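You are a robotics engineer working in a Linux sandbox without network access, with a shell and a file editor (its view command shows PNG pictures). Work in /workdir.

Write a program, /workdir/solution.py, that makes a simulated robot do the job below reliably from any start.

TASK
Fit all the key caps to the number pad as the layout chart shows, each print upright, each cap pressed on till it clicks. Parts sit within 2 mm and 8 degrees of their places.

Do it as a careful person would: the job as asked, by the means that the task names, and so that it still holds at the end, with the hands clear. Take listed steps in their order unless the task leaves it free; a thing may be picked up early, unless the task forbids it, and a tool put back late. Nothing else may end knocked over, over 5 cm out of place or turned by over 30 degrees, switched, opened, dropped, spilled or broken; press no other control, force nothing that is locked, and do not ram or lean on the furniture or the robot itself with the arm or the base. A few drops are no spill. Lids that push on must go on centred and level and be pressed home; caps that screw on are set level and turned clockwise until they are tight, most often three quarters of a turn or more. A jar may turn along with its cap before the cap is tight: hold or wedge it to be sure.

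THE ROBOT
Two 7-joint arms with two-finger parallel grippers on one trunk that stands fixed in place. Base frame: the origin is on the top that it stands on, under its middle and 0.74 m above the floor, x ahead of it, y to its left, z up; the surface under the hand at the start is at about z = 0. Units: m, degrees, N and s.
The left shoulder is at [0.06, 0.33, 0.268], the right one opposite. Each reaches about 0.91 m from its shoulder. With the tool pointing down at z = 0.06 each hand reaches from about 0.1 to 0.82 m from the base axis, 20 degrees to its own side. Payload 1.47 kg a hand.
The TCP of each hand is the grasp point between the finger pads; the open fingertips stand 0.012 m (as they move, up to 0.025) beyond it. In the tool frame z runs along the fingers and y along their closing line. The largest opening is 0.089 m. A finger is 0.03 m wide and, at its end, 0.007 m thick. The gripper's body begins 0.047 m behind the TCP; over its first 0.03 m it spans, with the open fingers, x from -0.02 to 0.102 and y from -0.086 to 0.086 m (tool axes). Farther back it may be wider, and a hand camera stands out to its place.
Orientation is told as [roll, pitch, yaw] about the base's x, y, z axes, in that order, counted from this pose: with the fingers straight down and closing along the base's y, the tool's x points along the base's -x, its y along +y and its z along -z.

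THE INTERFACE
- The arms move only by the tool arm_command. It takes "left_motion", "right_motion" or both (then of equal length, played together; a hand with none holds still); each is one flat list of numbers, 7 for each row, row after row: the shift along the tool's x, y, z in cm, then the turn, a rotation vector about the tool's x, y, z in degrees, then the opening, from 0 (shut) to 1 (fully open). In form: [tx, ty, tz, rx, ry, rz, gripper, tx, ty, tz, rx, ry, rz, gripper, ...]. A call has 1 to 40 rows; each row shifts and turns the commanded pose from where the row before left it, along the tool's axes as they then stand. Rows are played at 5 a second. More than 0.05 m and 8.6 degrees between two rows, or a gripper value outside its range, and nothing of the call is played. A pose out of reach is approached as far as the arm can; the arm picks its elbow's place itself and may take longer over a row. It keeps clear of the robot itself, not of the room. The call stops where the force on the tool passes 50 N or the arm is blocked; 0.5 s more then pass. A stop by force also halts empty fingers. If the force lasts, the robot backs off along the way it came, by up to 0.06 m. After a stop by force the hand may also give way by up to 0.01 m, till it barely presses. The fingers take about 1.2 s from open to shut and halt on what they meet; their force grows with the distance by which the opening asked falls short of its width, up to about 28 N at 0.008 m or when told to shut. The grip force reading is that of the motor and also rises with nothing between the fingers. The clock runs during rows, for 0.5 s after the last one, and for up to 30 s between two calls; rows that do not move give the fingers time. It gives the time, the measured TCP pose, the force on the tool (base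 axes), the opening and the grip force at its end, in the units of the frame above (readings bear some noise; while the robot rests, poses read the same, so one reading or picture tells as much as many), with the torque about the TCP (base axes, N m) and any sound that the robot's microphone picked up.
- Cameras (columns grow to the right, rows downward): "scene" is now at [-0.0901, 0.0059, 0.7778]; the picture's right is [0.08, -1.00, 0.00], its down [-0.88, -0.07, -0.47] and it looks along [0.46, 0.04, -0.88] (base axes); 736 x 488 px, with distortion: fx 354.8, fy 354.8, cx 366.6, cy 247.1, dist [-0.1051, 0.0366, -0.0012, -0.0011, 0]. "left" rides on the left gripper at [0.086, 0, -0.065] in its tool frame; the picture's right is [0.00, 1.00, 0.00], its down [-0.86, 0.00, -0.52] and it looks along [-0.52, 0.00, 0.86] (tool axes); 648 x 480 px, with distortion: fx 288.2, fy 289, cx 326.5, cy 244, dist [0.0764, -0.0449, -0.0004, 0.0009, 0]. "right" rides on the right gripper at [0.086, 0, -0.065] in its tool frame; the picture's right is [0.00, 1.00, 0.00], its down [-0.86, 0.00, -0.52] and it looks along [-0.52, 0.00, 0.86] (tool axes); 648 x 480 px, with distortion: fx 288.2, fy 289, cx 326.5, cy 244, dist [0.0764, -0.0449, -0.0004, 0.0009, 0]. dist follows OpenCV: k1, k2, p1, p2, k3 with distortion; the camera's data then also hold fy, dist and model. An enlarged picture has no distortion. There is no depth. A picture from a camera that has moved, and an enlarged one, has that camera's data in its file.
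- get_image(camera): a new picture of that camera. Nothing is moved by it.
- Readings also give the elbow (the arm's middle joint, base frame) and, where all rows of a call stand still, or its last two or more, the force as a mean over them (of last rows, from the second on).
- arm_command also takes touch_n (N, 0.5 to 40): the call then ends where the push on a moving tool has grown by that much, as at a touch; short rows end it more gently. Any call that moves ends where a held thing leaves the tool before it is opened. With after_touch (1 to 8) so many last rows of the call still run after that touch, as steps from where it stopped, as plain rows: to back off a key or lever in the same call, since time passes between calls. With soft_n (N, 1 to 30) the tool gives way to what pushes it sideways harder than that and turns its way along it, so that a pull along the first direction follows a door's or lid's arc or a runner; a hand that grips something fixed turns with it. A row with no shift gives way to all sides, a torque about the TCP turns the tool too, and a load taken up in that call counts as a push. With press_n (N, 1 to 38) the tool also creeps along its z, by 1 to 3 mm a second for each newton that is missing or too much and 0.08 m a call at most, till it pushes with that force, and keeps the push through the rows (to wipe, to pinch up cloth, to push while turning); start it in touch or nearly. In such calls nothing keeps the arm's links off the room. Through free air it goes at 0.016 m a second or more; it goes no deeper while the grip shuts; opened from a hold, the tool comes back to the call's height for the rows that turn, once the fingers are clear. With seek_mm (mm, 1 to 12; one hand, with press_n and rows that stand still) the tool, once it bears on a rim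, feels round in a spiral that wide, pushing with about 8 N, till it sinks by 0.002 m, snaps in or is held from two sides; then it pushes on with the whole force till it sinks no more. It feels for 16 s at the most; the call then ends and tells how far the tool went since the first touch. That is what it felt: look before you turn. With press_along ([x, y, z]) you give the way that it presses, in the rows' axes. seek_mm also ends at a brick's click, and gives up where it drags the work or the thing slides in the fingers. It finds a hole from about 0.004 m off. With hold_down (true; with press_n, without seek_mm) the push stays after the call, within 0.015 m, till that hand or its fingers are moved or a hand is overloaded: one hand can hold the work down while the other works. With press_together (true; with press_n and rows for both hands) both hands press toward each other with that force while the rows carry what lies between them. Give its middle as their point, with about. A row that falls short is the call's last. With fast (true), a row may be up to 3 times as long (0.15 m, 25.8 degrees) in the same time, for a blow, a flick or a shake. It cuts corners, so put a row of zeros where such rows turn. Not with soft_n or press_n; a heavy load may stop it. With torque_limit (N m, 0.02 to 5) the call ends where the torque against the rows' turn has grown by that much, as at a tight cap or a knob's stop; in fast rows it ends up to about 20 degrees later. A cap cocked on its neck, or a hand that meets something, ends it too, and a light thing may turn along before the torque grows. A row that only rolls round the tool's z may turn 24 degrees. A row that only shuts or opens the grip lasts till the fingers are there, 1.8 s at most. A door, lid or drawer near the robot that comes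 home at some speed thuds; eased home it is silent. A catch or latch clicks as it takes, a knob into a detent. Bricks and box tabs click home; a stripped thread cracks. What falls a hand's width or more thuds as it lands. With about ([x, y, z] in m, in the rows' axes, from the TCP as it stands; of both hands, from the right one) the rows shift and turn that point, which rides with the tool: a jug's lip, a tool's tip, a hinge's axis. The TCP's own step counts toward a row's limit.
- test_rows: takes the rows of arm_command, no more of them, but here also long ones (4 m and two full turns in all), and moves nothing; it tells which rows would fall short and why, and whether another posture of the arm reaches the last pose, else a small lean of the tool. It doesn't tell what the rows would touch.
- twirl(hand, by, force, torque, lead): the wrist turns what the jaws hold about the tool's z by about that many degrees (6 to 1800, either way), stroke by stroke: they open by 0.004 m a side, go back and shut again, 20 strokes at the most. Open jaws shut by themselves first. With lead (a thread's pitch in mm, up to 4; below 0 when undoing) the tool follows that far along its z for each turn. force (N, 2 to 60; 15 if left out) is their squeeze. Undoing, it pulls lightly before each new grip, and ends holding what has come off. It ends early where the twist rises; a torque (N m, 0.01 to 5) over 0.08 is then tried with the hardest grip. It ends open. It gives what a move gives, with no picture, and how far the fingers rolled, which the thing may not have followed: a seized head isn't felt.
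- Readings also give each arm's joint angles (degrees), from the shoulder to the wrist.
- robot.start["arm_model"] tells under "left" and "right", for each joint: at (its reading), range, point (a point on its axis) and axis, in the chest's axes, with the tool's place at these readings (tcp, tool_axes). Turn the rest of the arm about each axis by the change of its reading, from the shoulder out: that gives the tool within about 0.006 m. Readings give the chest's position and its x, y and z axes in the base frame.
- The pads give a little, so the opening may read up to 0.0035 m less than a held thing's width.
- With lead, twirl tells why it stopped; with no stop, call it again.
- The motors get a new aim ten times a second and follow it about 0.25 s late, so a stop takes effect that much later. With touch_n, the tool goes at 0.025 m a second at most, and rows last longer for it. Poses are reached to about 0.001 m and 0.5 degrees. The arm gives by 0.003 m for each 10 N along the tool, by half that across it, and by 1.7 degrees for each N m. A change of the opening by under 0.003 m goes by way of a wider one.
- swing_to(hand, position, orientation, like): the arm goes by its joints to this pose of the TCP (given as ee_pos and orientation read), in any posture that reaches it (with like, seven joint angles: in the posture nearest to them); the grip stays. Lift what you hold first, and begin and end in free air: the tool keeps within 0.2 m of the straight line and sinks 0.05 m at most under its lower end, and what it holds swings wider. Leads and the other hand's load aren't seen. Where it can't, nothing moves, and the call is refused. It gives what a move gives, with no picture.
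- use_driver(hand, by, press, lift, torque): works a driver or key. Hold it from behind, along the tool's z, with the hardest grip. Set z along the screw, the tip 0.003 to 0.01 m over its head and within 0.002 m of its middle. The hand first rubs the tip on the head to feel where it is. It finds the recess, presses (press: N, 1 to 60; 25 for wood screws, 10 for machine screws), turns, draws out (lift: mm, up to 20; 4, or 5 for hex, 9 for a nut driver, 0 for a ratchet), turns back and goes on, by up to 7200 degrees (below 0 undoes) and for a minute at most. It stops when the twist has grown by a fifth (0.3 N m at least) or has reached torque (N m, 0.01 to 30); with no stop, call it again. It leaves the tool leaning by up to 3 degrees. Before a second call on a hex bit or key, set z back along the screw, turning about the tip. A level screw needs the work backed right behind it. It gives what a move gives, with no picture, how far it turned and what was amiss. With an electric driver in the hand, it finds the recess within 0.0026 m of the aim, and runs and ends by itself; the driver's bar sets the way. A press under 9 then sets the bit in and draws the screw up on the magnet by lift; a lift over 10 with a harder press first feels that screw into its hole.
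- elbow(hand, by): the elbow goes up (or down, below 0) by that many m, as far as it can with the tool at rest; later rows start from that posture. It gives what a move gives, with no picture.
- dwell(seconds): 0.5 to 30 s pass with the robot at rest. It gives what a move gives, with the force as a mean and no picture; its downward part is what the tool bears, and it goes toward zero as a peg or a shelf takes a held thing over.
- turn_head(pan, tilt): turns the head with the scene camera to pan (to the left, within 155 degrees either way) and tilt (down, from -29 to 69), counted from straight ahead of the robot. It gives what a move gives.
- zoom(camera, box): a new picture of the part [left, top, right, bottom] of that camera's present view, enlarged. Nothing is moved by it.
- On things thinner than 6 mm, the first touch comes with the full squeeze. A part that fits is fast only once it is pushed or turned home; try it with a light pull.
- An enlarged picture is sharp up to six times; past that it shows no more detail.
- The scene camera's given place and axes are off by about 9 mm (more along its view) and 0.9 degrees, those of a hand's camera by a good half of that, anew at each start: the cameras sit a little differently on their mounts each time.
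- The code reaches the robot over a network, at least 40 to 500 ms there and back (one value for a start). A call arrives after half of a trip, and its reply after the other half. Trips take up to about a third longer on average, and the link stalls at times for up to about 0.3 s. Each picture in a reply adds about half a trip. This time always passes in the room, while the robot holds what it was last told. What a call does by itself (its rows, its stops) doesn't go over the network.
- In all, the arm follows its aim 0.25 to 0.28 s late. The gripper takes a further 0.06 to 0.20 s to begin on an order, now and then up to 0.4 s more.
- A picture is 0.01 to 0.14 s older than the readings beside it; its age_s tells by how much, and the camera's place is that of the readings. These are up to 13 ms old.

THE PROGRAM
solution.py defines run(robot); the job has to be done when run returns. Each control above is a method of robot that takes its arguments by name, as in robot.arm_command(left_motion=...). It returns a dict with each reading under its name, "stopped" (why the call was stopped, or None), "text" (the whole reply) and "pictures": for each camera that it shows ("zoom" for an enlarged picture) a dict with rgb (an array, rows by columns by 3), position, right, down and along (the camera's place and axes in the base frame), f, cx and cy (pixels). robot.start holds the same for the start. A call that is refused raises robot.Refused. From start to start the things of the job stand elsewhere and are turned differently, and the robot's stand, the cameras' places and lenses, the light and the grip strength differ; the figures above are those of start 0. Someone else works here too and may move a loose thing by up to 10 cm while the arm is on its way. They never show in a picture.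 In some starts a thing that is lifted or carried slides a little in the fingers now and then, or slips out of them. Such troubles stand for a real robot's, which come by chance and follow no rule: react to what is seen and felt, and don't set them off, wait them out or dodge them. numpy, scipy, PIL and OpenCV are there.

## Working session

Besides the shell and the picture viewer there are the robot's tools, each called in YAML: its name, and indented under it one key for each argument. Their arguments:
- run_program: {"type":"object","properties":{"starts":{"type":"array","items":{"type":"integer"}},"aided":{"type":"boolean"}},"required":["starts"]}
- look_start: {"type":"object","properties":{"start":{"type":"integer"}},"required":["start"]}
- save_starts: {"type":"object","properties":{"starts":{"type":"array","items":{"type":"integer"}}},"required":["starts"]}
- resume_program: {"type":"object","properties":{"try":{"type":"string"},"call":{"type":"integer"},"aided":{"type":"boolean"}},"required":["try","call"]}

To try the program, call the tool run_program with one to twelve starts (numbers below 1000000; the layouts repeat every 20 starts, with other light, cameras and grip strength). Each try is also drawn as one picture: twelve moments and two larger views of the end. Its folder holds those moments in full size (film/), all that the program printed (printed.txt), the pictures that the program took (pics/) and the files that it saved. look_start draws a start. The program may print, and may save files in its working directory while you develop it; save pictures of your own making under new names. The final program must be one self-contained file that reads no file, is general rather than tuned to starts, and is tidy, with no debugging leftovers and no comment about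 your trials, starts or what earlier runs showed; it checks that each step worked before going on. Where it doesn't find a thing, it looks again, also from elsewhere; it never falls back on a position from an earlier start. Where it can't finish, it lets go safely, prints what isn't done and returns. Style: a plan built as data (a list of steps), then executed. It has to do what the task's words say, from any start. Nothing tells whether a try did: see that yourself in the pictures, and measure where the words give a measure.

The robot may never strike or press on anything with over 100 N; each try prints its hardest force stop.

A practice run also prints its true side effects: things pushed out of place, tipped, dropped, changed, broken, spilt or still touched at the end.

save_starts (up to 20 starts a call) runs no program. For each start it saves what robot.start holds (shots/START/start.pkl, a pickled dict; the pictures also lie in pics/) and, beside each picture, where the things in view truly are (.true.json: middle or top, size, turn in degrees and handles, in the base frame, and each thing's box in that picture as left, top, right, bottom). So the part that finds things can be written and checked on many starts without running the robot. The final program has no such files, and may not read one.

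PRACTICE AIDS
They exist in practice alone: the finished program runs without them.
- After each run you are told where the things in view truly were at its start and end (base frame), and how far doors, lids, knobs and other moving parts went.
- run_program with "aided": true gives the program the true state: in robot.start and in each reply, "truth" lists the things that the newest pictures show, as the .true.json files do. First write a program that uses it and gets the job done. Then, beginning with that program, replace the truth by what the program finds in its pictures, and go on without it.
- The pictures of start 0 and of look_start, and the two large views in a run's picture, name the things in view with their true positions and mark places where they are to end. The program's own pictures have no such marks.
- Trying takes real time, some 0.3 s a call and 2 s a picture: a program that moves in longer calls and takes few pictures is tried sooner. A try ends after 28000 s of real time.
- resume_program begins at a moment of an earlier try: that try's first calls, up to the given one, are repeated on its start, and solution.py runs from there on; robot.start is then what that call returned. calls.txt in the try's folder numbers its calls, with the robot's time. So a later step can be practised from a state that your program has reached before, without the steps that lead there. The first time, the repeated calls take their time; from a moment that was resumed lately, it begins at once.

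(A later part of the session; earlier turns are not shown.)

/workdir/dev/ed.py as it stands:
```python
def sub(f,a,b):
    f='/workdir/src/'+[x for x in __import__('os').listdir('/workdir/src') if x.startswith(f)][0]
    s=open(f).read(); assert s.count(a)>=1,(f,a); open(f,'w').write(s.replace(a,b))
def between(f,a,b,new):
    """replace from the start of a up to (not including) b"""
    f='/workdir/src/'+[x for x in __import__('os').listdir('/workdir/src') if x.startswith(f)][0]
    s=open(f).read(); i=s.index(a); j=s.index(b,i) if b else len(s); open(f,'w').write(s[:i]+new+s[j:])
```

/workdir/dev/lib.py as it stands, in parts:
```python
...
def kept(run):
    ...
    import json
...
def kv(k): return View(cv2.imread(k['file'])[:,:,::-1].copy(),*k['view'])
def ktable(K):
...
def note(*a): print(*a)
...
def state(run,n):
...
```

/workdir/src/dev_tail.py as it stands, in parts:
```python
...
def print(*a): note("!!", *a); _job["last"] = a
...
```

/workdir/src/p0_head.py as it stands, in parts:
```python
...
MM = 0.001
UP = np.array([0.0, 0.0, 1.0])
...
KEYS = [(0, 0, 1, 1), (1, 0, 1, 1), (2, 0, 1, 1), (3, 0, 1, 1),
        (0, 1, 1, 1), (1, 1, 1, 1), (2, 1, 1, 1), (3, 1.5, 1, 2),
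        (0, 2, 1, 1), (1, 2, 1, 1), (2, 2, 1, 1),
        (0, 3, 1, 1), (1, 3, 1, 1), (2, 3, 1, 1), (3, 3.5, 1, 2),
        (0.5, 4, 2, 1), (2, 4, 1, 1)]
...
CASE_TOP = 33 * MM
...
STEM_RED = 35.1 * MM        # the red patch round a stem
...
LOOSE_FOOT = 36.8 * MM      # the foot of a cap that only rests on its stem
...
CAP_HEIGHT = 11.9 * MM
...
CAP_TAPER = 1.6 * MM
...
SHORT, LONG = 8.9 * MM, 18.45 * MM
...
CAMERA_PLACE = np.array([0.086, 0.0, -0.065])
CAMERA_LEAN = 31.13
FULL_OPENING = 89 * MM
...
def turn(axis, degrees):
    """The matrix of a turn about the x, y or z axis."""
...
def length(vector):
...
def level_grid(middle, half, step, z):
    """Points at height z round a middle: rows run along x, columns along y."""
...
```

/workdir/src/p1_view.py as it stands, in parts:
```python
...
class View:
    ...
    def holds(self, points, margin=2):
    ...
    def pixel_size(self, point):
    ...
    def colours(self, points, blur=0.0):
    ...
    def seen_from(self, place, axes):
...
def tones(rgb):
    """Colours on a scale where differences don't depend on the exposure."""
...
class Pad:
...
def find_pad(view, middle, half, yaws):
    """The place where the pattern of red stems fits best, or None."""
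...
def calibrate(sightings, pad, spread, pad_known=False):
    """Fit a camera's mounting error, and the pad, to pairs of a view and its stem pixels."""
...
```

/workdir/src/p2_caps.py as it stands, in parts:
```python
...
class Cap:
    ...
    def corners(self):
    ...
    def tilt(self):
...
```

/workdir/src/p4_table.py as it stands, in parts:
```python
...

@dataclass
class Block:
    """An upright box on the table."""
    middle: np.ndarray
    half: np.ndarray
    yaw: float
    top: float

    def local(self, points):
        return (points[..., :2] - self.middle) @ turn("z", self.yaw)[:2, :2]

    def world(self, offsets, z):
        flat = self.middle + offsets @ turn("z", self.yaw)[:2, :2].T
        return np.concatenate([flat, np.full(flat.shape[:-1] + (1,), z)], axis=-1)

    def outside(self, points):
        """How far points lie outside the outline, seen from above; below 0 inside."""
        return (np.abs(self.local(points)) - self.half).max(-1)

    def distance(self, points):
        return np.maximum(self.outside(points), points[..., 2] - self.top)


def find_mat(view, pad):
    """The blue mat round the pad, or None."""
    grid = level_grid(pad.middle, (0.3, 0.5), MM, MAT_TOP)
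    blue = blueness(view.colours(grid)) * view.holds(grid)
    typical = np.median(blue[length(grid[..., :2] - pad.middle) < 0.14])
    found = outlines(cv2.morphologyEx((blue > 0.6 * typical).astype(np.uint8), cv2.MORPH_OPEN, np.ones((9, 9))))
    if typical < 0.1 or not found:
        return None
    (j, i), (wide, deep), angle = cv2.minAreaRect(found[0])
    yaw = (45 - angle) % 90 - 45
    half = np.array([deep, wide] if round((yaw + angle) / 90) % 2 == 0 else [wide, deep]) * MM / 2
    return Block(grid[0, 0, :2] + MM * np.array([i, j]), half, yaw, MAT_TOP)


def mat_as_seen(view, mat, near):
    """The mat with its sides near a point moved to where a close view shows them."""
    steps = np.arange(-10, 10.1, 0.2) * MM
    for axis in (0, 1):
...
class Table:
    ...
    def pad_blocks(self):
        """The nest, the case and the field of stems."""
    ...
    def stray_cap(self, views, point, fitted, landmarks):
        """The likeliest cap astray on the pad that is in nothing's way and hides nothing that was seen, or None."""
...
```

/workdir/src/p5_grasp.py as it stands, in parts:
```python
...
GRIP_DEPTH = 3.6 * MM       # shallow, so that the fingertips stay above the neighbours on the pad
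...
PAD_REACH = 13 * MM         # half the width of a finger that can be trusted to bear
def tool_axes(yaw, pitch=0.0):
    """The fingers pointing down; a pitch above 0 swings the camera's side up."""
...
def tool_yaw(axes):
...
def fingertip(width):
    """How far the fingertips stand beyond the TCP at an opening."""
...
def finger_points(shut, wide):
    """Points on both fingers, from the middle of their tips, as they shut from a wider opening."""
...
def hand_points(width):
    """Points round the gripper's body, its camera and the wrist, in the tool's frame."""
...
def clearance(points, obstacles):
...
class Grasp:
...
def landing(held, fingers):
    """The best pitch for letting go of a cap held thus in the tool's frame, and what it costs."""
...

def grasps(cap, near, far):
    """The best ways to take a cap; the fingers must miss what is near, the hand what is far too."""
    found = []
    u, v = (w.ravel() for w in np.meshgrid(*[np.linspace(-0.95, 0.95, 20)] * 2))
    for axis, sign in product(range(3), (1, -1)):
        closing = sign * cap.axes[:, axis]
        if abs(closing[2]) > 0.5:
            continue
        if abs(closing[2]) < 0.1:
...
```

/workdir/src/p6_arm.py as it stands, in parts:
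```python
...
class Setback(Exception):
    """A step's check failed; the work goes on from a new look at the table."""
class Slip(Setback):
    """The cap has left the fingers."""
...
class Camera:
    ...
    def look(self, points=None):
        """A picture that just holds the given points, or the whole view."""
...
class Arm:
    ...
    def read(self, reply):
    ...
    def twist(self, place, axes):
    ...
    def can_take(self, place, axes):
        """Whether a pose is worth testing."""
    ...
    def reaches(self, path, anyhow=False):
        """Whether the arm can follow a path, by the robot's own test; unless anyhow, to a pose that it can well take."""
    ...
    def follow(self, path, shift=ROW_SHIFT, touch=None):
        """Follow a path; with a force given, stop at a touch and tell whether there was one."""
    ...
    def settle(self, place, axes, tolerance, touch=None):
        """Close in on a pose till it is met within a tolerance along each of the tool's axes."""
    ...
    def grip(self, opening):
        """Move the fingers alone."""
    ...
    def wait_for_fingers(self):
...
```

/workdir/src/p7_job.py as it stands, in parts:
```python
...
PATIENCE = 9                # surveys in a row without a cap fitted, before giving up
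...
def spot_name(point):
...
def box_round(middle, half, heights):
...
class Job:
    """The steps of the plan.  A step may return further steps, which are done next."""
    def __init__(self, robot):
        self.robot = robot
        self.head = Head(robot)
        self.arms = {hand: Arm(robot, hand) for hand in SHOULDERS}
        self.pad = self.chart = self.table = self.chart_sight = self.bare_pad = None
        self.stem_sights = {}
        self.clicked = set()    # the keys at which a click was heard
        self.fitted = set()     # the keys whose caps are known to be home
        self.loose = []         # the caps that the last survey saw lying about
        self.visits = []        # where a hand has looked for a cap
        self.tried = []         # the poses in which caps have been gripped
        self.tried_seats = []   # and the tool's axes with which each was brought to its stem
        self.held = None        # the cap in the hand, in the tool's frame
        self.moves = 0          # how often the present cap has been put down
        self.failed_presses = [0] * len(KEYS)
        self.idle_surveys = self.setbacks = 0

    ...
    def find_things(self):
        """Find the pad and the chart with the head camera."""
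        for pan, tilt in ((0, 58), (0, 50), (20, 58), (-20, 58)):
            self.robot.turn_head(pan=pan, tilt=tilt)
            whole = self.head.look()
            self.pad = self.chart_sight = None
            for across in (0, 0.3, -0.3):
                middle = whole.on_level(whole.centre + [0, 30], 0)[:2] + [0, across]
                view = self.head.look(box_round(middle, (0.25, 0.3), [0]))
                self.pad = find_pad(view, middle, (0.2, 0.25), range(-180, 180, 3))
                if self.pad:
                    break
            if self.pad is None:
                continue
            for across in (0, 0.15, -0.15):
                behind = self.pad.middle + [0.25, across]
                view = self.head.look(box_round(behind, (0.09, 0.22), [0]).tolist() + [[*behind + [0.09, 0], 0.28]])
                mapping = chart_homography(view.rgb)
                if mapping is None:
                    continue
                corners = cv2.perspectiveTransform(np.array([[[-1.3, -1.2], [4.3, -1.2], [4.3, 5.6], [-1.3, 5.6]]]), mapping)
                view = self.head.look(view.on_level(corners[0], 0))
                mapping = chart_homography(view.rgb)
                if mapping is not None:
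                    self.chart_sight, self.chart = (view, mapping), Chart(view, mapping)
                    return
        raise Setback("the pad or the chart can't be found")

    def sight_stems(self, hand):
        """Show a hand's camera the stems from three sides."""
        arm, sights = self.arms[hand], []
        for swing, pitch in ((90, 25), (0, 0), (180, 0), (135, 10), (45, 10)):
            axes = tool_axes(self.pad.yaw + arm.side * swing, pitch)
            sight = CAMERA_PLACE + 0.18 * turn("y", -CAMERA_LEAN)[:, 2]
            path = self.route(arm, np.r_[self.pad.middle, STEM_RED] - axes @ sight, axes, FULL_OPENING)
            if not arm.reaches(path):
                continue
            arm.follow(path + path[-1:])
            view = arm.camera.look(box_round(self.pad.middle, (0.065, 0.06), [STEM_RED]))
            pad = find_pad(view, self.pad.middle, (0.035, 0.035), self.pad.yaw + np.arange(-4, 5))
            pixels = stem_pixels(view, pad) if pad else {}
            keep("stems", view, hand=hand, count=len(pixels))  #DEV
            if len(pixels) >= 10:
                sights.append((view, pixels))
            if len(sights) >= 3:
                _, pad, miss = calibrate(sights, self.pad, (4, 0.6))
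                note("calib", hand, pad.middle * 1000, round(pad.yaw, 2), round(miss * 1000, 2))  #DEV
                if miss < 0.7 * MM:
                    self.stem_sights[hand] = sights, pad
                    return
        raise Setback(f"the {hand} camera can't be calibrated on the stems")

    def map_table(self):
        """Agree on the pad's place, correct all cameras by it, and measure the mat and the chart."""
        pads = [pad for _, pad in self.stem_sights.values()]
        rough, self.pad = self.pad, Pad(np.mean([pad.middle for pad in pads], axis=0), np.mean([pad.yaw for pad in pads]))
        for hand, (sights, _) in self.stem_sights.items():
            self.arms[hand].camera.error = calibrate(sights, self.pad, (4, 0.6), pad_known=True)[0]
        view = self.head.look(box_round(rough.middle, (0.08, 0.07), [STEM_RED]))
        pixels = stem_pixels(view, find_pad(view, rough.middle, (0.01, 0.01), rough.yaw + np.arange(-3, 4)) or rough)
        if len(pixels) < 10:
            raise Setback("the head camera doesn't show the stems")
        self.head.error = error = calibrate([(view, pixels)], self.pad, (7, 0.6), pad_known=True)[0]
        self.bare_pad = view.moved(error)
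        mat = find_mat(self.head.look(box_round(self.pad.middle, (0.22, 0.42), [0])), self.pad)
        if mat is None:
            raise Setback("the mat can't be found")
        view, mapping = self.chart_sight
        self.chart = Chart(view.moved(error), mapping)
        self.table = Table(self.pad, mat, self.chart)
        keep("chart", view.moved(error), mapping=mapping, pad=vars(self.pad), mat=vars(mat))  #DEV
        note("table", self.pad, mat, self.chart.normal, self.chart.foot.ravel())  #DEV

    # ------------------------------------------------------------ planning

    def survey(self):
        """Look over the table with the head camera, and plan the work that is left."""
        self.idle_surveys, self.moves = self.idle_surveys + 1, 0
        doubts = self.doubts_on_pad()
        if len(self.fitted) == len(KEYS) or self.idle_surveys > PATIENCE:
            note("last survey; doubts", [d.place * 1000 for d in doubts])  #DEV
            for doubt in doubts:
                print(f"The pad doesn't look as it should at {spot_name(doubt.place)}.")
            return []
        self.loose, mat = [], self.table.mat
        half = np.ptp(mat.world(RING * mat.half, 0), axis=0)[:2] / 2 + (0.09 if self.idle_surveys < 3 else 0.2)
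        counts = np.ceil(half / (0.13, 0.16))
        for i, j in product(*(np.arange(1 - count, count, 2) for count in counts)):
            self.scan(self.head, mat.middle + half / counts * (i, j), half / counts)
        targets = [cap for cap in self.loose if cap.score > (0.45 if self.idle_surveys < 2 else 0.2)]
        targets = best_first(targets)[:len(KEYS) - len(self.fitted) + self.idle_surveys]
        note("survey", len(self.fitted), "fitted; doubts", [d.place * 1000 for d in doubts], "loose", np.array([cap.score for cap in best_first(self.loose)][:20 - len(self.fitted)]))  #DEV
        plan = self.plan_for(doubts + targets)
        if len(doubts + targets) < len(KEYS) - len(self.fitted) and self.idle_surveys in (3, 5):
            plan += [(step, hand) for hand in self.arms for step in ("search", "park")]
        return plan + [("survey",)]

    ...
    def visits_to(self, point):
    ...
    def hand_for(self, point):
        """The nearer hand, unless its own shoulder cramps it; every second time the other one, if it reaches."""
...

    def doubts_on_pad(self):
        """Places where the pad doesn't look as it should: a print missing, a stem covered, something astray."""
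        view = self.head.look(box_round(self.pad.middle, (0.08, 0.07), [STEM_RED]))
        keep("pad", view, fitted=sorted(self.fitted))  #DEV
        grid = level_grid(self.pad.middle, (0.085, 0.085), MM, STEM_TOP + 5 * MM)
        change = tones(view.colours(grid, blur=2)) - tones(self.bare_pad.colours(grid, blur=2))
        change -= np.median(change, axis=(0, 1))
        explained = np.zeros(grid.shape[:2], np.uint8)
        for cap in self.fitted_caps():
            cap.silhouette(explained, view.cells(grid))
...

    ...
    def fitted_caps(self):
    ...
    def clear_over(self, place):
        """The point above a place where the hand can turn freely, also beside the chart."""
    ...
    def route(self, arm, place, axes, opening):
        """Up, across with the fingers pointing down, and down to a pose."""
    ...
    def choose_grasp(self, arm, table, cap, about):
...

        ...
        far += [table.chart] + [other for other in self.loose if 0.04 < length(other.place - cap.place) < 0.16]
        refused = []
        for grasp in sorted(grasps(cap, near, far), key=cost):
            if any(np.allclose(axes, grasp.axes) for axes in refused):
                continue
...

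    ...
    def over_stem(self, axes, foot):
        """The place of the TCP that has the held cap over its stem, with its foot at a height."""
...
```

View /workdir/v/a.png

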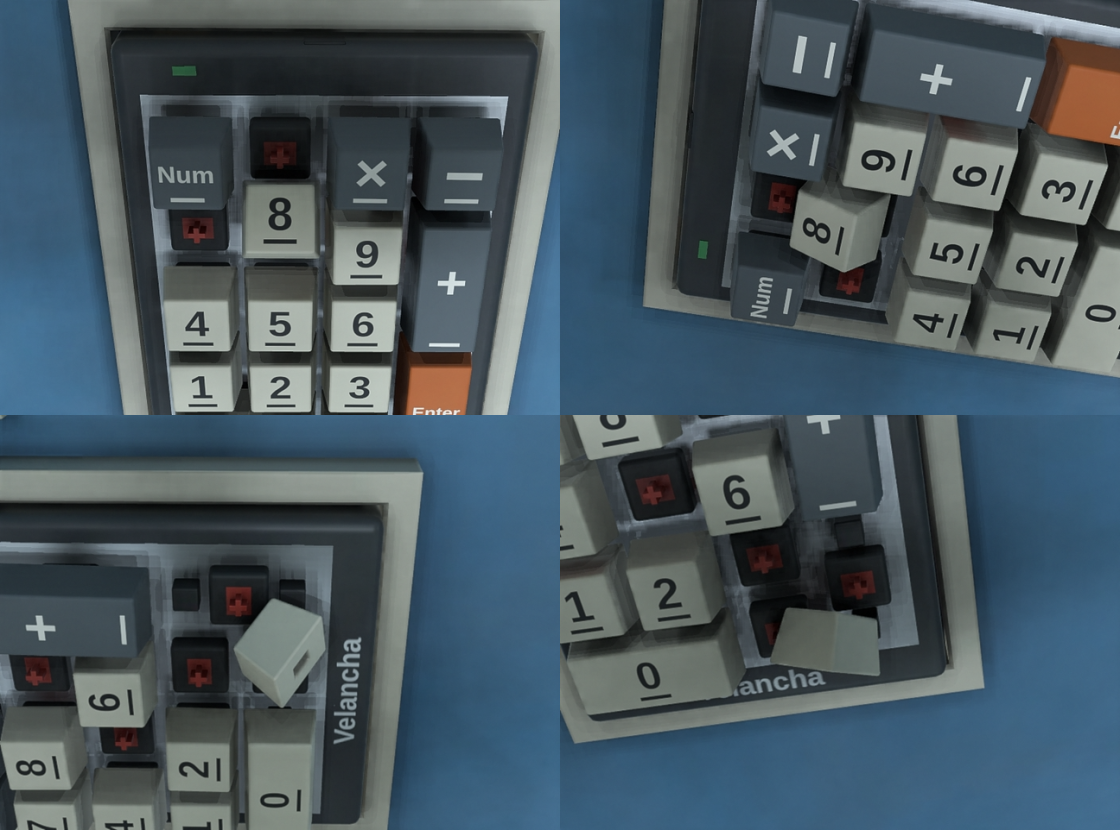

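```bash
cd /workdir; cat > dev/e1.py <<'E'
exec(open('dev/ed.py').read())
between('p5','def grasps(cap, near, far):',None,'''@dataclass
class Care:
    """What is asked of a grip."""
    depths: tuple           # of the fingertips below the cap's highest point
    bearing: float          # the least area of the cap's side under a finger
    room: float             # the least clearance of the fingers
    slope: float            # the most by which the closing line may rise


ROOMY = Care((GRIP_DEPTH, 6 * MM, 9 * MM), 22 * MM ** 2, 0.8 * MM, 0.5)
TIGHT = Care(tuple(np.array([1.2, 2, 2.8, 4.5, 7]) * MM), 5 * MM ** 2, -0.3 * MM, 0.72)


def upright_tools(cap, slope):
    """Each of the cap's axes that the fingers can close along, with the tool's most upright axes for it."""
    for axis, sign in product(range(3), (1, -1)):
        closing = sign * cap.axes[:, axis]
        if abs(closing[2]) < 0.1:
            closing = np.r_[closing[:2], 0] / length(closing[:2])
        if abs(closing[2]) < slope:
            down = closing * closing[2] - UP
            yield axis, np.c_[np.cross(closing, down / length(down)), closing, down / length(down)]


def grasps(cap, near, far, care):
    """The best ways to take a cap; the fingers must miss what is near, the hand what is far too."""
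    found = []
    u, v = (w.ravel() for w in np.meshgrid(*[np.linspace(-0.975, 0.975, 40)] * 2))
    for (axis, upright), pitch in product(upright_tools(cap, care.slope), (0, -20, -10, 15, 30, 45, 60)):
        sizes = np.delete(np.r_[cap.shape.half - CAP_TAPER / 2, CAP_HEIGHT / 2], axis)
        width, axes = np.ptp(cap.shape.corners[:, axis]), upright @ turn("y", pitch)
        local = cap.seen_from(cap.place, axes)
        side, highest = local.world(np.insert(np.c_[u, v] * sizes, axis, 0, axis=1)), local.corners()[:, 2].min()
        alike = []
        for shift, depth in product(np.arange(-21, 22, 3) * MM, care.depths):
            tip = np.array([shift, 0, highest + depth])
            bearing = 4 * np.prod(sizes) * np.mean((np.abs(side[:, 0] - shift) < PAD_REACH) & (side[:, 2] < tip[2]))
            if bearing < care.bearing:
                continue
            for slack in (3.5 * MM, 1.2 * MM):
                fingers = finger_points(width - 2 * MM, width + 2 * slack)
                room = clearance(cap.place + (tip + fingers) @ axes.T, near)
                if room > 2 * MM:
                    break
            place = cap.place + axes @ (tip - UP * fingertip(width))
            if room < care.room or clearance(place + hand_points(width + 2 * slack) @ axes.T, near + far) < 8 * MM:
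                continue
            cost = (2 * max(0.0, 2.5 - room / MM) + (slack < 2 * MM) + abs(pitch) / 20 + abs(shift) / MM / 8
                    + max(0.0, 70 - bearing / MM ** 2) / 10 + 4 * max(0.0, ROOMY.bearing / bearing - 1))
            ready = (cap.key is not None and cap.tilt() < 5 and pitch == 0 and depth == GRIP_DEPTH
                     and abs(shift) < 7 * MM and width < 3 * SHORT)
            extra, pitch_down = (-10, None) if ready else landing(replace(local, place=-tip), fingers)
            alike.append(Grasp(place, axes, width, width + 2 * slack, pitch_down, cost + extra))
        found += sorted(alike, key=lambda grasp: grasp.cost)[:3]
    return found
''')
E
python dev/e1.py; tail -3 dev/lib.py; cat > dev/t1.py <<'E'
exec(open('dev/lib.py').read())
for run,call,t in (('runs/018_start311',774,1181),('runs/018_start308',546,0)):
    job,plan=state(run,call)
    if not t: t=[float(l.split()[0]) for l in open(run+'/log.txt') if '#552' in l][0]+1
    vs=[kv(k) for k in kept(run) if k['tag']=='look' and t-18<k['t']<t][-2:]
    cap=job.table.stray_cap(vs,plan[0][2],job.fitted_caps(),[])
    print(cap.place*1000,cap.tilt(),cap.axes[2])
    near=[job.table.mat]+job.table.pad_blocks()+job.fitted_caps()
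    for care in (ROOMY,TIGHT):
        t0=time.time(); G=sorted(grasps(cap,near,[job.chart],care),key=lambda g:g.cost); print(len(G),time.time()-t0)
        for g in G[:5]:
            loc=cap.seen_from(g.place,g.axes); print('  cost %.1f'%g.cost,'z',g.axes[:,2],'yaw %.0f'%tool_yaw(g.axes),'shift %.0f depth %.1f'%(loc.place[0]*1000,(fingertip(g.width)-loc.corners()[:,2].min())*1000),g.width,g.opening,g.pitch_down)
E
python dev/t1.py; sed -n '/def pad_blocks/,/^    def [a-z]*_cap/p' src/p4_table.py | head -14
```

```text
    return _U(open(glob.glob('runs/%s/states/*_%d.pkl'%(run,n))[0],'rb')).load()
Chart.last=''
def keep(*a,**k): pass
    def pad_blocks(self):
        """The nest, the case and the field of stems."""
        sizes = [((69.5, 54.5), NEST_TOP), ((61, 46.5), CASE_TOP), ((45, 35.5), STEM_TOP)]
        return [Block(self.pad.middle, np.array(half) * MM, self.pad.yaw, top) for half, top in sizes]

    def on_pad(self, point):
        return self.pad_blocks()[0].outside(point) < 0

    def resting_cap(self, views, point, reach):Traceback (most recent call last):
  File "/workdir/dev/t1.py", line 3, in <module>
    job,plan=state(run,call)
             ~~~~~^^^^^^^^^^
  File "<string>", line 52, in state
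IndexError: list index out of range
```

```bash
cd /workdir; sed -i 's/state(run,call)$/state(run[5:],call)/' dev/t1.py; python dev/t1.py
```

```text
[370.97   8.62  42.58] 29.319628774722016 [-0.49 -0.05  0.87]
0 1.4232935905456543
26 2.8699538707733154
  cost 11.4 z [ 0.  0. -1.] yaw -179 shift 0 depth 4.5 0.0178 0.0202 30
  cost 11.7 z [ 0.  0. -1.] yaw 1 shift 0 depth 4.5 0.0178 0.0202 -20
  cost 11.8 z [ 0.  0. -1.] yaw -179 shift 3 depth 4.5 0.0178 0.0202 30
  cost 11.8 z [ 0.  0. -1.] yaw -179 shift -3 depth 4.5 0.0178 0.0202 30
  cost 12.1 z [ 0.  0. -1.] yaw 1 shift 3 depth 4.5 0.0178 0.0202 -20
[306.88  29.37  43.68] 121.677201807798 [-0.57  0.63 -0.53]
0 8.678436279296875e-05
79 2.538440227508545
  cost 15.9 z [-0.5   0.16 -0.85] yaw -108 shift 0 depth 7.0 0.0119 0.0143 40
  cost 15.9 z [-0.5   0.16 -0.85] yaw 72 shift -0 depth 7.0 0.0119 0.0143 45
  cost 16.3 z [-0.5   0.16 -0.85] yaw -108 shift 3 depth 7.0 0.0119 0.0143 40
  cost 16.3 z [-0.5   0.16 -0.85] yaw -108 shift -3 depth 7.0 0.0119 0.0143 40
  cost 16.3 z [-0.5   0.16 -0.85] yaw 72 shift -3 depth 7.0 0.0119 0.0143 45
```

```bash
cd /workdir; cat > dev/e1.py <<'E'
exec(open('dev/ed.py').read())
sub('p7','''        refused = []
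        for grasp in sorted(grasps(cap, near, far), key=cost):
''','''        options, refused = grasps(cap, near, far, ROOMY), []
        if not options or self.visits_to(cap.place) > 1:
            options += grasps(cap, near, far, TIGHT)
        for grasp in sorted(options, key=cost):
''')
E
python dev/e1.py; cat dev/build.py; ls runs/018_start311/states/*_774.pkl; python dev/build.py runs/018_start311/states/inspect_pad_774.pkl; sed -n 773,776p runs/018_start311/calls.txt
```

```text
import sys,glob
mode=sys.argv[1] if len(sys.argv)>1 else 'dev'
t=''.join(open(f).read() for f in sorted(glob.glob('/workdir/src/p*.py')))
if mode=='final': t=''.join(l for l in t.splitlines(True) if '#DEV' not in l)
else: t+=open('/workdir/src/dev_tail.py').read()
if mode.endswith('.pkl'): t=t.replace('RESUME = None','RESUME = "/workdir/%s"'%mode)
for extra in sys.argv[2:]: t+=open(extra).read()
open('/workdir/solution.py','w').write(t); compile(t,'s','exec'); print(len(t.splitlines()),'lines')
runs/018_start311/states/inspect_pad_774.pkl
1804 lines
773 1169.3 s zoom
774 1170.6 s zoom
775 1171.3 s test_rows
776 1175.2 s arm_command
```

resume_program:
  try: "018_start311"
  call: 774

```text
start 311: the program ran to its end; ended at 1716 s after 283 calls; force stops 2, the hardest at 52 N; side effects: none; picture: runs/019_start311/film.png
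truly, at the start (base frame, m): key cap middle [0.181, 0.207, 0.02], turned 33.0 degrees; key cap middle [0.248, 0.006, 0.02], turned 86.0 degrees; key cap middle [0.2, 0.168, 0.02], turned -82.0 degrees; key cap middle [0.461, 0.145, 0.02], turned 126.0 degrees; key cap middle [0.248, -0.344, 0.006], turned 166.0 degrees; key cap middle [0.229, 0.292, 0.02], turned -150.0 degrees; key cap middle [0.231, -0.253, 0.02], turned 115.0 degrees; key cap middle [0.439, 0.219, 0.02], turned -116.0 degrees; key cap middle [0.474, -0.272, 0.02], turned -26.0 degrees; key cap middle [0.356, 0.256, 0.02], turned 10.0 degrees; key cap middle [0.298, 0.125, 0.02], turned 163.0 degrees; key cap middle [0.387, 0.166, 0.02], turned 178.0 degrees; key cap middle [0.191, 0.02, 0.02], turned -49.0 degrees; key cap middle [0.353, 0.113, 0.02], turned 84.0 degrees; key cap middle [0.332, -0.311, 0.02], turned -100.0 degrees; key cap middle [0.392, -0.205, 0.02], turned 6.0 degrees
truly, at the end (base frame, m): key cap middle [0.374, -0.132, 0.02], turned -95.0 degrees; key cap middle [0.349, -0.026, 0.02], turned 86.0 degrees; key cap middle [0.36, 0.155, 0.02], turned 28.0 degrees; key cap middle [0.391, 0.034, 0.042], turned -90.0 degrees; key cap middle [0.248, -0.344, 0.006], turned 166.0 degrees; key cap middle [0.23, 0.351, 0.02], turned -149.0 degrees; key cap middle [0.371, 0.053, 0.044], turned 27.0 degrees; key cap middle [0.365, -0.005, 0.02], turned -90.0 degrees; key cap middle [0.486, -0.209, 0.02], turned -25.0 degrees; key cap middle [0.207, 0.404, 0.008], turned -95.0 degrees; key cap middle [0.351, 0.043, 0.043], turned -66.0 degrees; key cap middle [0.242, 0.118, 0.02], turned -76.0 degrees; key cap middle [0.334, 0.042, 0.044], turned 13.0 degrees; key cap middle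 [0.324, 0.147, 0.022], turned 111.0 degrees; key cap middle [0.345, -0.251, 0.02], turned -98.0 degrees; key cap middle [0.314, 0.08, 0.042], turned -89.0 degrees
Not fitted: the key in row 1, column 2; the key in row 2, column 1; the key in row 2, column 2.
```

```bash
cd /workdir; ls runs | tail -3; head -8 runs/019_start311/log.txt | cut -c1-170; grep -c . runs/019_start311/calls.txt; sed -n '1,3p;772,778p' runs/019_start311/calls.txt; grep -n "force" runs/019_start311/trace.txt | grep -v "tool changed" | cut -c1-200 | head -5; head -3 runs/019_start311/trace.txt | cut -c1-200
```

```text
018_start309
018_start311
019_start311
   0 #774 inspect_pad left [369.9    8.96  43.8 ] again 2
1174 #777   on stem [0.7 0.1] tilt 0.3 yaw 0.1 score 0.11 key 1 None 0.48/0.28
1174 #777   on stem [-0.02 -0.1 ] tilt 0.2 yaw 1.4 score -0.03 key 5 None 0.33/0.16
1179 #780   on stem [ 0.12 -0.27] tilt 0.9 yaw 1.4 score 0.35 key 1 None 0.23/0.11
1179 #780   on stem [-0.22  0.64] tilt 0.3 yaw 0.6 score 0.14 key 5 None 0.41/0.30
1179 #780   stray (array([389.99,  -1.62,  64.63]), 16, 0.34)
1179 #780 !! Step inspect_pad: no loose cap can be made out on the pad at x = 0.370, y = 0.009.
1187 #783 inspect right [231.53 -26.28  22.02] tilt 97 score 0.89 again 0
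1057
1 3.0 s swing_to
2 5.7 s swing_to
3 6.8 s turn_head
772 1168.3 s zoom
773 1169.4 s zoom
774 1170.7 s zoom
775 1171.1 s test_rows
776 1174.2 s arm_command
777 1174.4 s zoom
778 1175.5 s test_rows
states/inspect_pad_774.pkl
inspect_pad left [369.9    8.96  43.8 ] again 2
l 1174.2 [370.8   8.3 124.4] e [ 0.9 -0.7  0.6] [-0.1, 0.3, 180.0] F [1.1, 0.1, -0.1] w 0.0884 j [ 52   4  -6 131   0  45  46]  
```

View /workdir/runs/019_start311/film.png

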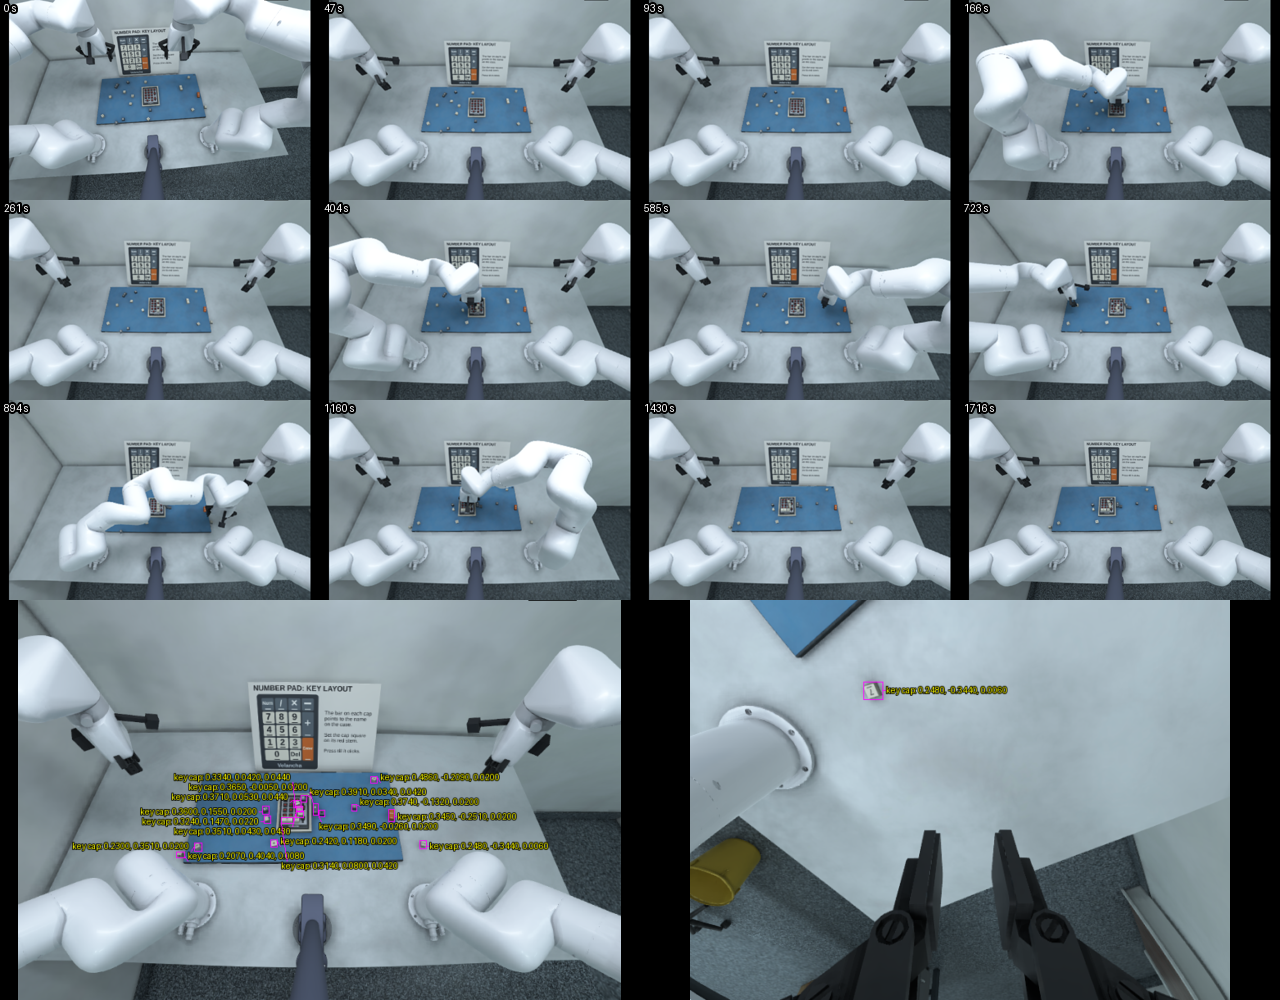

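```bash
cd /workdir; ls runs/019_start311/pics | wc -l; ls runs/019_start311/pics | head -8; awk '{print $4,$5,$6,$7,$8,$9,$10}' runs/019_start311/calls.txt | sort | uniq -c | sort -rn | head; cat runs/019_start311/printed.txt | head -5; grep -c "50 N\|passed" runs/019_start311/trace.txt; paste <(cut -d' ' -f1,2 runs/018_start311/calls.txt | head -774) <(cut -d' ' -f2 runs/019_start311/calls.txt | head -774) | awk '{d=$3-$2; if (d-p>0.45||p-d>0.45) print $1,$2,$3; p=d}' | head -12 | tr '\n' '|'; echo; python - <<'E'
import json,glob
t=json.load(open(glob.glob('/workdir/shots/11/pics/000_scene.true.json')[0]))
t=t if isinstance(t,list) else t.get('things',t)
print([ {k:v for k,v in x.items() if k!='box'} for x in t if 'cap' not in x.get('name','')])
E
```

```text
276
1000_zoom.json
1000_zoom.png
1001_zoom.json
1001_zoom.png
1002_zoom.json
1002_zoom.png
1003_zoom.json
1003_zoom.png
    507 arm_command      
    338 zoom      
    172 test_rows      
     39 swing_to      
      1 turn_head      
Not fitted: the key in row 1, column 2; the key in row 2, column 1; the key in row 2, column 2.
0
136 199.1 196.9|141 205.7 203.1|196 293.6 290.4|197 295.3 291.3|198 297.7 293.2|199 298.6 294.9|252 387.8 383.8|254 390.6 387.3|264 405.3 402.5|280 428.0 424.5|291 445.4 441.2|311 480.6 476.3|
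[]
```

```bash
cd /workdir; sed -n 75,170p src/p1_view.py; sed -n 1,72p src/p4_table.py
```

```text
def blueness(rgb):
    return (rgb[..., 2] - rgb[..., 0]) / (rgb[..., 2] + rgb[..., 0] + 20)


def outlines(mask):
    """The outer contours of a mask, the largest first."""
    found, _ = cv2.findContours(mask.astype(np.uint8), cv2.RETR_EXTERNAL, cv2.CHAIN_APPROX_NONE)
    return sorted(found, key=cv2.contourArea, reverse=True)


def centroid(contour):
    moments = cv2.moments(contour)
    return np.array([moments["m10"], moments["m01"]]) / moments["m00"]


# ---------------------------------------------------------------- the pad

@dataclass
class Pad:
    middle: np.ndarray
    yaw: float

    def stems(self, z=STEM_RED):
        return np.r_[self.middle, z] + STEM_GRID @ turn("z", self.yaw).T

    def cap(self, key, foot=SEATED_FOOT):
        """The cap of a key as it sits on its stem."""
        _, _, wide, tall = KEYS[key]
        axes = turn("z", self.yaw if tall == 2 else self.yaw - 90)
        return Cap(SQUARE if wide == tall else OBLONG, self.stems(foot + CAP_HEIGHT / 2)[key], axes,
                   key=key, print_up=turn("z", self.yaw)[:, 0] @ axes)


def find_pad(view, middle, half, yaws):
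    """The place where the pattern of red stems fits best, or None."""
    grid = level_grid(middle, np.add(half, 50 * MM), MM, STEM_RED)
    red = redness(view.colours(grid, blur=0.5 * MM / view.pixel_size(np.r_[middle, STEM_RED]))) * view.holds(grid)
    red = np.maximum(red, 0)
    spots = np.clip((smooth(red, 2) - smooth(red, 6)) / 0.08, -1, 1)
    rows, columns = np.array(spots.shape) - 100
    best, pad = 7.0, None
    for yaw in yaws:
        offsets = 50 + np.rint(STEM_GRID @ turn("z", yaw).T / MM).astype(int)
        score = smooth(sum(spots[i:i + rows, j:j + columns] for i, j, _ in offsets), 1)
        i, j = np.unravel_index(score.argmax(), score.shape)
        if score[i, j] > best:
            best, pad = score[i, j], Pad(grid[i + 50, j + 50, :2], yaw)
    return pad


def stem_pixels(view, pad):
    """The bare stems that a view shows near their expected places: {key: pixel}."""
    step, found = 0.15 * MM, {}
    red = redness(smooth(view.rgb, 1))
    for key, stem in enumerate(pad.stems()):
        grid = level_grid(stem[:2], (8 * MM, 8 * MM), step, STEM_RED)
        if not view.holds(grid[::10, ::10]).all():
            continue
        patch = sample(red, view.pixels(grid))
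        low, high = np.percentile(patch, (30, 96))
        if high - low < 0.3:
            continue
        mask = cv2.morphologyEx((patch > low + 0.4 * (high - low)).astype(np.uint8), cv2.MORPH_CLOSE, np.ones((5, 5)))
        contour = outlines(mask)[0]
        if 18 * MM ** 2 < cv2.contourArea(contour) * step ** 2 < 70 * MM ** 2:
            j, i = centroid(contour)
            found[key] = view.pixels(grid[0, 0] + step * np.array([i, j, 0]))
    return found


def stem_errors(view, pad, pixels):
    """How far (mm) the stems are seen from where the pad has them; a stem looks taller from aside."""
    stems = pad.stems()[list(pixels)]
    slope = length((view.place - stems)[:, :2]) / (view.place[2] - STEM_RED)
    expected = view.pixels(stems + np.outer(0.5 * MM * slope, UP))
    return (expected - np.array(list(pixels.values()))) * view.pixel_size(stems)[:, None] / MM


def calibrate(sightings, pad, spread, pad_known=False):
    """Fit a camera's mounting error, and the pad, to pairs of a view and its stem pixels."""
    def unpack(x):
        return x[:6], pad if pad_known else Pad(pad.middle + x[6:8] * MM, pad.yaw + x[8])

    def residuals(x):
        error, placed = unpack(x)
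        misses = [stem_errors(view.moved(error), placed, pixels) for view, pixels in sightings]
        return np.concatenate([np.r_[(m - m.mean(0)).ravel() / 0.12, m.mean(0) / 0.1] for m in misses]
                              + [x[:6] / np.repeat(spread, 3), x[6:] / 100])

    fit = least_squares(residuals, np.zeros(9), loss="soft_l1", f_scale=2)
    error, placed = unpack(fit.x)
    miss = np.median(np.concatenate([length(stem_errors(view.moved(error), placed, px)) for view, px in sightings]))
    return error, placed, miss * MM


# ---------------------------------------------------------------- the mat and what lies about

@dataclass
class Block:
    """An upright box on the table."""
    middle: np.ndarray
    half: np.ndarray
    yaw: float
    top: float

    def local(self, points):
        return (points[..., :2] - self.middle) @ turn("z", self.yaw)[:2, :2]

    def world(self, offsets, z):
        flat = self.middle + offsets @ turn("z", self.yaw)[:2, :2].T
        return np.concatenate([flat, np.full(flat.shape[:-1] + (1,), z)], axis=-1)

    def outside(self, points):
        """How far points lie outside the outline, seen from above; below 0 inside."""
        return (np.abs(self.local(points)) - self.half).max(-1)

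    def distance(self, points):
        return np.maximum(self.outside(points), points[..., 2] - self.top)


def find_mat(view, pad):
    """The blue mat round the pad, or None."""
    grid = level_grid(pad.middle, (0.3, 0.5), MM, MAT_TOP)
    blue = blueness(view.colours(grid)) * view.holds(grid)
    typical = np.median(blue[length(grid[..., :2] - pad.middle) < 0.14])
    found = outlines(cv2.morphologyEx((blue > 0.6 * typical).astype(np.uint8), cv2.MORPH_OPEN, np.ones((9, 9))))
    if typical < 0.1 or not found:
        return None
    (j, i), (wide, deep), angle = cv2.minAreaRect(found[0])
    yaw = (45 - angle) % 90 - 45
    half = np.array([deep, wide] if round((yaw + angle) / 90) % 2 == 0 else [wide, deep]) * MM / 2
    return Block(grid[0, 0, :2] + MM * np.array([i, j]), half, yaw, MAT_TOP)


def mat_as_seen(view, mat, near):
    """The mat with its sides near a point moved to where a close view shows them."""
    steps = np.arange(-10, 10.1, 0.2) * MM
    for axis in (0, 1):
        spot = mat.local(near)
        side = np.sign(spot[axis])
        offsets = np.zeros((41, len(steps), 2))
        offsets[..., axis] = side * (mat.half[axis] + steps)
        offsets[..., 1 - axis] = spot[1 - axis] + np.linspace(-0.05, 0.05, 41)[:, None]
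        points = mat.world(offsets, MAT_TOP)
        usable = view.holds(points).all(1) & (np.abs(offsets[:, 0, 1 - axis]) < mat.half[1 - axis] - 5 * MM)
        if usable.sum() < 8:
            continue
        blue = smooth(view.colours(points[usable], blur=1) @ np.float32([-1, 0, 1]), 1)
        fall = np.median(blue[:, :-4] - blue[:, 4:], axis=0)
        if fall.max() > 0.3 * np.median(blue[:, :10]) > 3:
            shift = steps[fall.argmax() + 2] / 2 * np.eye(2)[axis]
            mat = replace(mat, middle=mat.world(side * shift, 0)[:2], half=mat.half + shift)
    return mat


@dataclass
class Table:
    """The things that stay in place while the caps are fitted."""
    pad: Pad
    mat: Block
    chart: Chart

    def pad_blocks(self):
        """The nest, the case and the field of stems."""
        sizes = [((69.5, 54.5), NEST_TOP), ((61, 46.5), CASE_TOP), ((45, 35.5), STEM_TOP)]
```

```bash
cd /workdir; cat > dev/e1.py <<'E'
exec(open('dev/ed.py').read())
sub('p1','''    def stems(self, z=STEM_RED):''','''    def frame(self):
        return np.r_[self.middle, 0], turn("z", self.yaw)

    def local(self, points):
        origin, axes = self.frame()
        return (points - origin) @ axes

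    def stems(self, z=STEM_RED):''')
sub('p1','''def stem_pixels(view, pad):''','''def follow_pad(view, known, pad, step, cells, swings):
    """Where a view shows the pad's rim, and how like it is to a known view, which is given in the pad's frame."""
    def greys(source, points):
        return tones(source.colours(points, blur=0.5 * step / source.pixel_size(points.mean((0, 1))))).mean(2)

    half, found = np.array([0.075, 0.06]), []
    patch, scene = (level_grid((0, 0), half + extra, step, CASE_TOP) for extra in (0, cells * step))
    rim = (np.abs(patch[..., :2]) > (0.053, 0.043)).any(-1) & known.holds(patch)
    template = greys(known, patch)
    for swing in swings:
        origin, axes = Pad(pad.middle, pad.yaw + swing).frame()
        scores = cv2.matchTemplate(greys(view, origin + scene @ axes.T), template, cv2.TM_CCOEFF_NORMED,
                                   mask=rim.astype(np.uint8))
        scores = np.where(scores <= 1, scores, 0)
        shift = step * (np.array(np.unravel_index(scores.argmax(), scores.shape)) - cells)
        found.append((Pad(pad.middle + axes[:2, :2] @ shift, pad.yaw + swing), scores.max()))
    return max(found, key=lambda option: option[1])


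def stem_pixels(view, pad):''')
between('p7','    def sight_stems(self, hand):','            pad = find_pad(view, self.pad.middle, (0.035','''    def pad_views(self, arm, pad):
        """Pictures of the whole pad from a hand's camera, from one side after another."""
        for swing, pitch in ((90, 25), (0, 0), (180, 0), (135, 10), (45, 10)):
            axes = tool_axes(pad.yaw + arm.side * swing, pitch)
            sight = CAMERA_PLACE + 0.18 * turn("y", -CAMERA_LEAN)[:, 2]
            path = self.route(arm, np.r_[pad.middle, STEM_RED] - axes @ sight, axes, FULL_OPENING)
            if arm.reaches(path):
                arm.follow(path + path[-1:])
                arm.wait_for_fingers()
                yield arm.camera.look(box_round(pad.middle, (0.065, 0.06), [STEM_RED]))

    def sight_stems(self, hand):
        """Show a hand's camera the stems from three sides."""
        sights = []
        self.arms[hand].camera.error = np.zeros(6)
        for view in self.pad_views(self.arms[hand], self.pad):
''')
sub('p7','''            self.arms[hand].camera.error = calibrate(sights, self.pad, (4, 0.6), pad_known=True)[0]
''','''            self.arms[hand].camera.error = error = calibrate(sights, self.pad, (4, 0.6), pad_known=True)[0]
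            self.bare_pad[hand] = [view.moved(error).seen_from(*self.pad.frame()) for view, _ in sights]
''')
sub('p7','''        self.bare_pad = view.moved(error)
''','''        self.bare_pad["head"], self.rough_pad = view.moved(error).seen_from(*self.pad.frame()), self.pad
''')
sub('p7','''        self.pad = self.chart = self.table = self.chart_sight = self.bare_pad = None
        self.stem_sights = {}
''','''        self.pad = self.chart = self.table = self.chart_sight = None
        self.rough_pad = None   # the pad as the head camera places it
        self.stem_sights = {}
        self.bare_pad = {}      # each camera's first views of the pad, in the pad's frame
''')
sub('p7','''        """Find the pad and the chart with the head camera."""
''','''        """Find the pad and the chart with the head camera."""
        self.head.error = np.zeros(6)
''')
sub('p7','''    # ------------------------------------------------------------ planning
''','''    def measure_pad(self, hand, rough):
        """Measure a pad that has been moved, by its rim, with a hand's camera."""
        for view in self.pad_views(self.arms[hand], rough):
            known = min(self.bare_pad[hand], key=lambda known: length(known.place - rough.local(view.place)))
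            pad, likeness = follow_pad(view, known, rough, 0.25 * MM, 28, np.arange(-3, 3.1, 0.25))
            note("measure pad", rough, pad, likeness)  #DEV
            if likeness > 0.8 and length(known.place - pad.local(view.place)) < 20 * MM:
                self.pad, self.rough_pad, self.table = pad, rough, replace(self.table, pad=pad)
                return
        raise Setback("the pad can't be measured where it stands now")

    # ------------------------------------------------------------ planning
''')
sub('p7','''        doubts = self.doubts_on_pad()
        if len(self.fitted) == len(KEYS) or''','''        rough = self.moved_pad()
        if rough and self.idle_surveys <= PATIENCE:
            print(f"The pad has been moved to {spot_name(rough.middle)}.")
            hand = self.hand_for(rough.middle)
            self.visits.append(rough.middle)
            return [("measure_pad", hand, rough), ("park", hand), ("survey",)]
        doubts = self.doubts_on_pad()
        if len(self.fitted) == len(KEYS) or''')
sub('p7','''    def doubts_on_pad(self):''','''    def moved_pad(self):
        """The pad as the head camera places it, if that isn't where it stood before."""
        before = self.rough_pad
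        view = self.head.look(box_round(before.middle, (0.2, 0.2), [CASE_TOP]))
        pad, likeness = follow_pad(view, self.bare_pad["head"], before, MM, 130, range(-40, 41, 2))
        note("pad watch", (pad.middle - before.middle) * 1000, pad.yaw - before.yaw, "%.2f" % likeness)  #DEV
        moved = length(pad.middle - before.middle) > 1.9 * MM or abs(pad.yaw - before.yaw) > 1.9
        return pad if moved and likeness > 0.6 else None

    def doubts_on_pad(self):''')
sub('p7','tones(self.bare_pad.colours(grid, blur=2))','tones(self.bare_pad["head"].colours(self.pad.local(grid), blur=2))')
E
python dev/e1.py; python dev/build.py; python dev/names.py
cat > dev/t1.py <<'E'
exec(open('dev/lib.py').read())
import json
for run in ('018_start311','018_start303','017_start226'):
    K=kept('runs/'+run); T=ktable(K); P=[k for k in K if k['tag']=='pad']
    known=kv(P[0]).seen_from(*T.pad.frame())
    for k in (P[1],P[-1]):
        t0=time.time(); p,l=follow_pad(kv(k),known,T.pad,MM,130,range(-40,41,2)); print(run,len(k['fitted']),(p.middle-T.pad.middle)*1000,p.yaw-T.pad.yaw,'%.2f'%l,'%.1fs'%(time.time()-t0))
    if run[-3:]=='311':
        k=[k for k in kept('runs/019_start311') if k['tag']=='pad' and k['file']]
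        if k: p,l=follow_pad(kv(k[-1]),known,T.pad,MM,130,range(-40,41,2)); print('moved',(p.middle-T.pad.middle)*1000,p.yaw-T.pad.yaw,l)
    v=kv([k for k in K if k['tag']=='stems'][0]); t0=time.time()
    p,l=follow_pad(v,v.seen_from(*T.pad.frame()),Pad(T.pad.middle+[0.0021,-0.0013],T.pad.yaw+1.1),0.25*MM,28,np.arange(-3,3.1,0.25)); print(' fine',(p.middle-T.pad.middle)*1000,p.yaw-T.pad.yaw,l,time.time()-t0)
E
python dev/t1.py 2>&1 | tail -14
```

```text
1865 lines
undefined set()
self attrs {'__dict__'}
unused {'persistent_id', 'persistent_load', '__getattr__'}
018_start311 0 [0. 0.] 0.0 1.00 3.0s
018_start311 15 [0. 0.] 0.0 0.99 3.0s
moved [ 7.06 61.25] 2.0 0.91785055
 fine [ 0.1  -0.05] 0.10000000000000009 0.9970631 3.79984450340271
018_start303 0 [0. 0.] 0.0 1.00 3.0s
018_start303 17 [0. 0.] 0.0 0.99 3.0s
 fine [ 0.1  -0.06] 0.10000000000000007 0.99622774 3.6277148723602295
017_start226 2 [0. 0.] 0.0 1.00 2.9s
017_start226 17 [0. 0.] 0.0 0.99 2.9s
 fine [ 0.11 -0.04] -0.14999999999999997 0.99308467 3.573277235031128
```

```bash
cd /workdir; cat > dev/drop.py <<'E'
_seat, _press, _dropped, _pushed = Job.seat, Job.press, set(), set()
def _drop_seat(self, hand):
    arm, key = self.arms[hand], self.held.key
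    rng = np.random.default_rng(int(abs(self.chart.foot.ravel()[0]) * 1e7) + key)
    if key not in _dropped and len(self.fitted) >= 8 and rng.random() < 0.55:
        _dropped.add(key)
        axes, kind = arm.aim[1], rng.choice(["wrong", "turned", "off", "off"])
        others = [k for k in range(17) if k != key and k not in self.fitted and KEYS[k][2:] == (1, 1)]
        if KEYS[key][2:] != (1, 1) or (kind == "wrong" and not others): kind = "off"
        if kind == "turned":
            axes = min((turn("z", s) @ axes for s in (90, -90)), key=lambda a: abs(arm.twist(arm.place, a) - 180))
        place = self.over_stem(axes, LOOSE_FOOT) + 7 * MM * UP
        if kind == "wrong": place += self.pad.stems()[rng.choice(others)] - self.pad.stems()[key]
        if kind == "off": place += turn("z", rng.uniform(0, 360)) @ [rng.uniform(3, 8), 0, 7] * MM
        arm.follow([(self.clear_over(place), axes, 0), (place, axes, 0)]); arm.settle(place, axes, np.full(3, 0.7 * MM))
        note("DROP key", key, kind, (place - self.over_stem(axes, LOOSE_FOOT)) * 1000)
        arm.follow([(place, axes, arm.width + 8 * MM)] * 2)
        raise Slip("dropped on purpose")
    return _seat(self, hand)
Job.seat = _drop_seat
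def _push_press(self, hand, key):
    _press(self, hand, key)
    n, arm = len(self.fitted), self.arms[hand]
    if n in (3, 12) and n not in _pushed:
        _pushed.add(n)
        side, axes = (1 if self.pad.middle[1] > 0 else -1), tool_axes(90 * arm.side)
        if self.pad.middle[1] ** 2 < 1e-4: side = arm.side
        axes = tool_axes(0)if arm.can_take(arm.place, tool_axes(0)) else tool_axes(180)
        start = np.r_[self.pad.middle + [0.012 if n == 3 else -0.025, side * 0.075], 0.0435]
        arm.follow(self.route(arm, start + 0.03 * UP, axes, 0))
        if not arm.follow([(start, axes, 0)], touch=4):
            felt = arm.follow([(start - [0, side * 0.04, 0], axes, 0)], 5 * MM, touch=15)
            note("PUSH", felt, (arm.place - start) * 1000)
        arm.follow([(self.clear_over(arm.place), axes, 0)])
Job.press = _push_press
E
python dev/build.py dev dev/drop.py
```

```text
1900 lines
```

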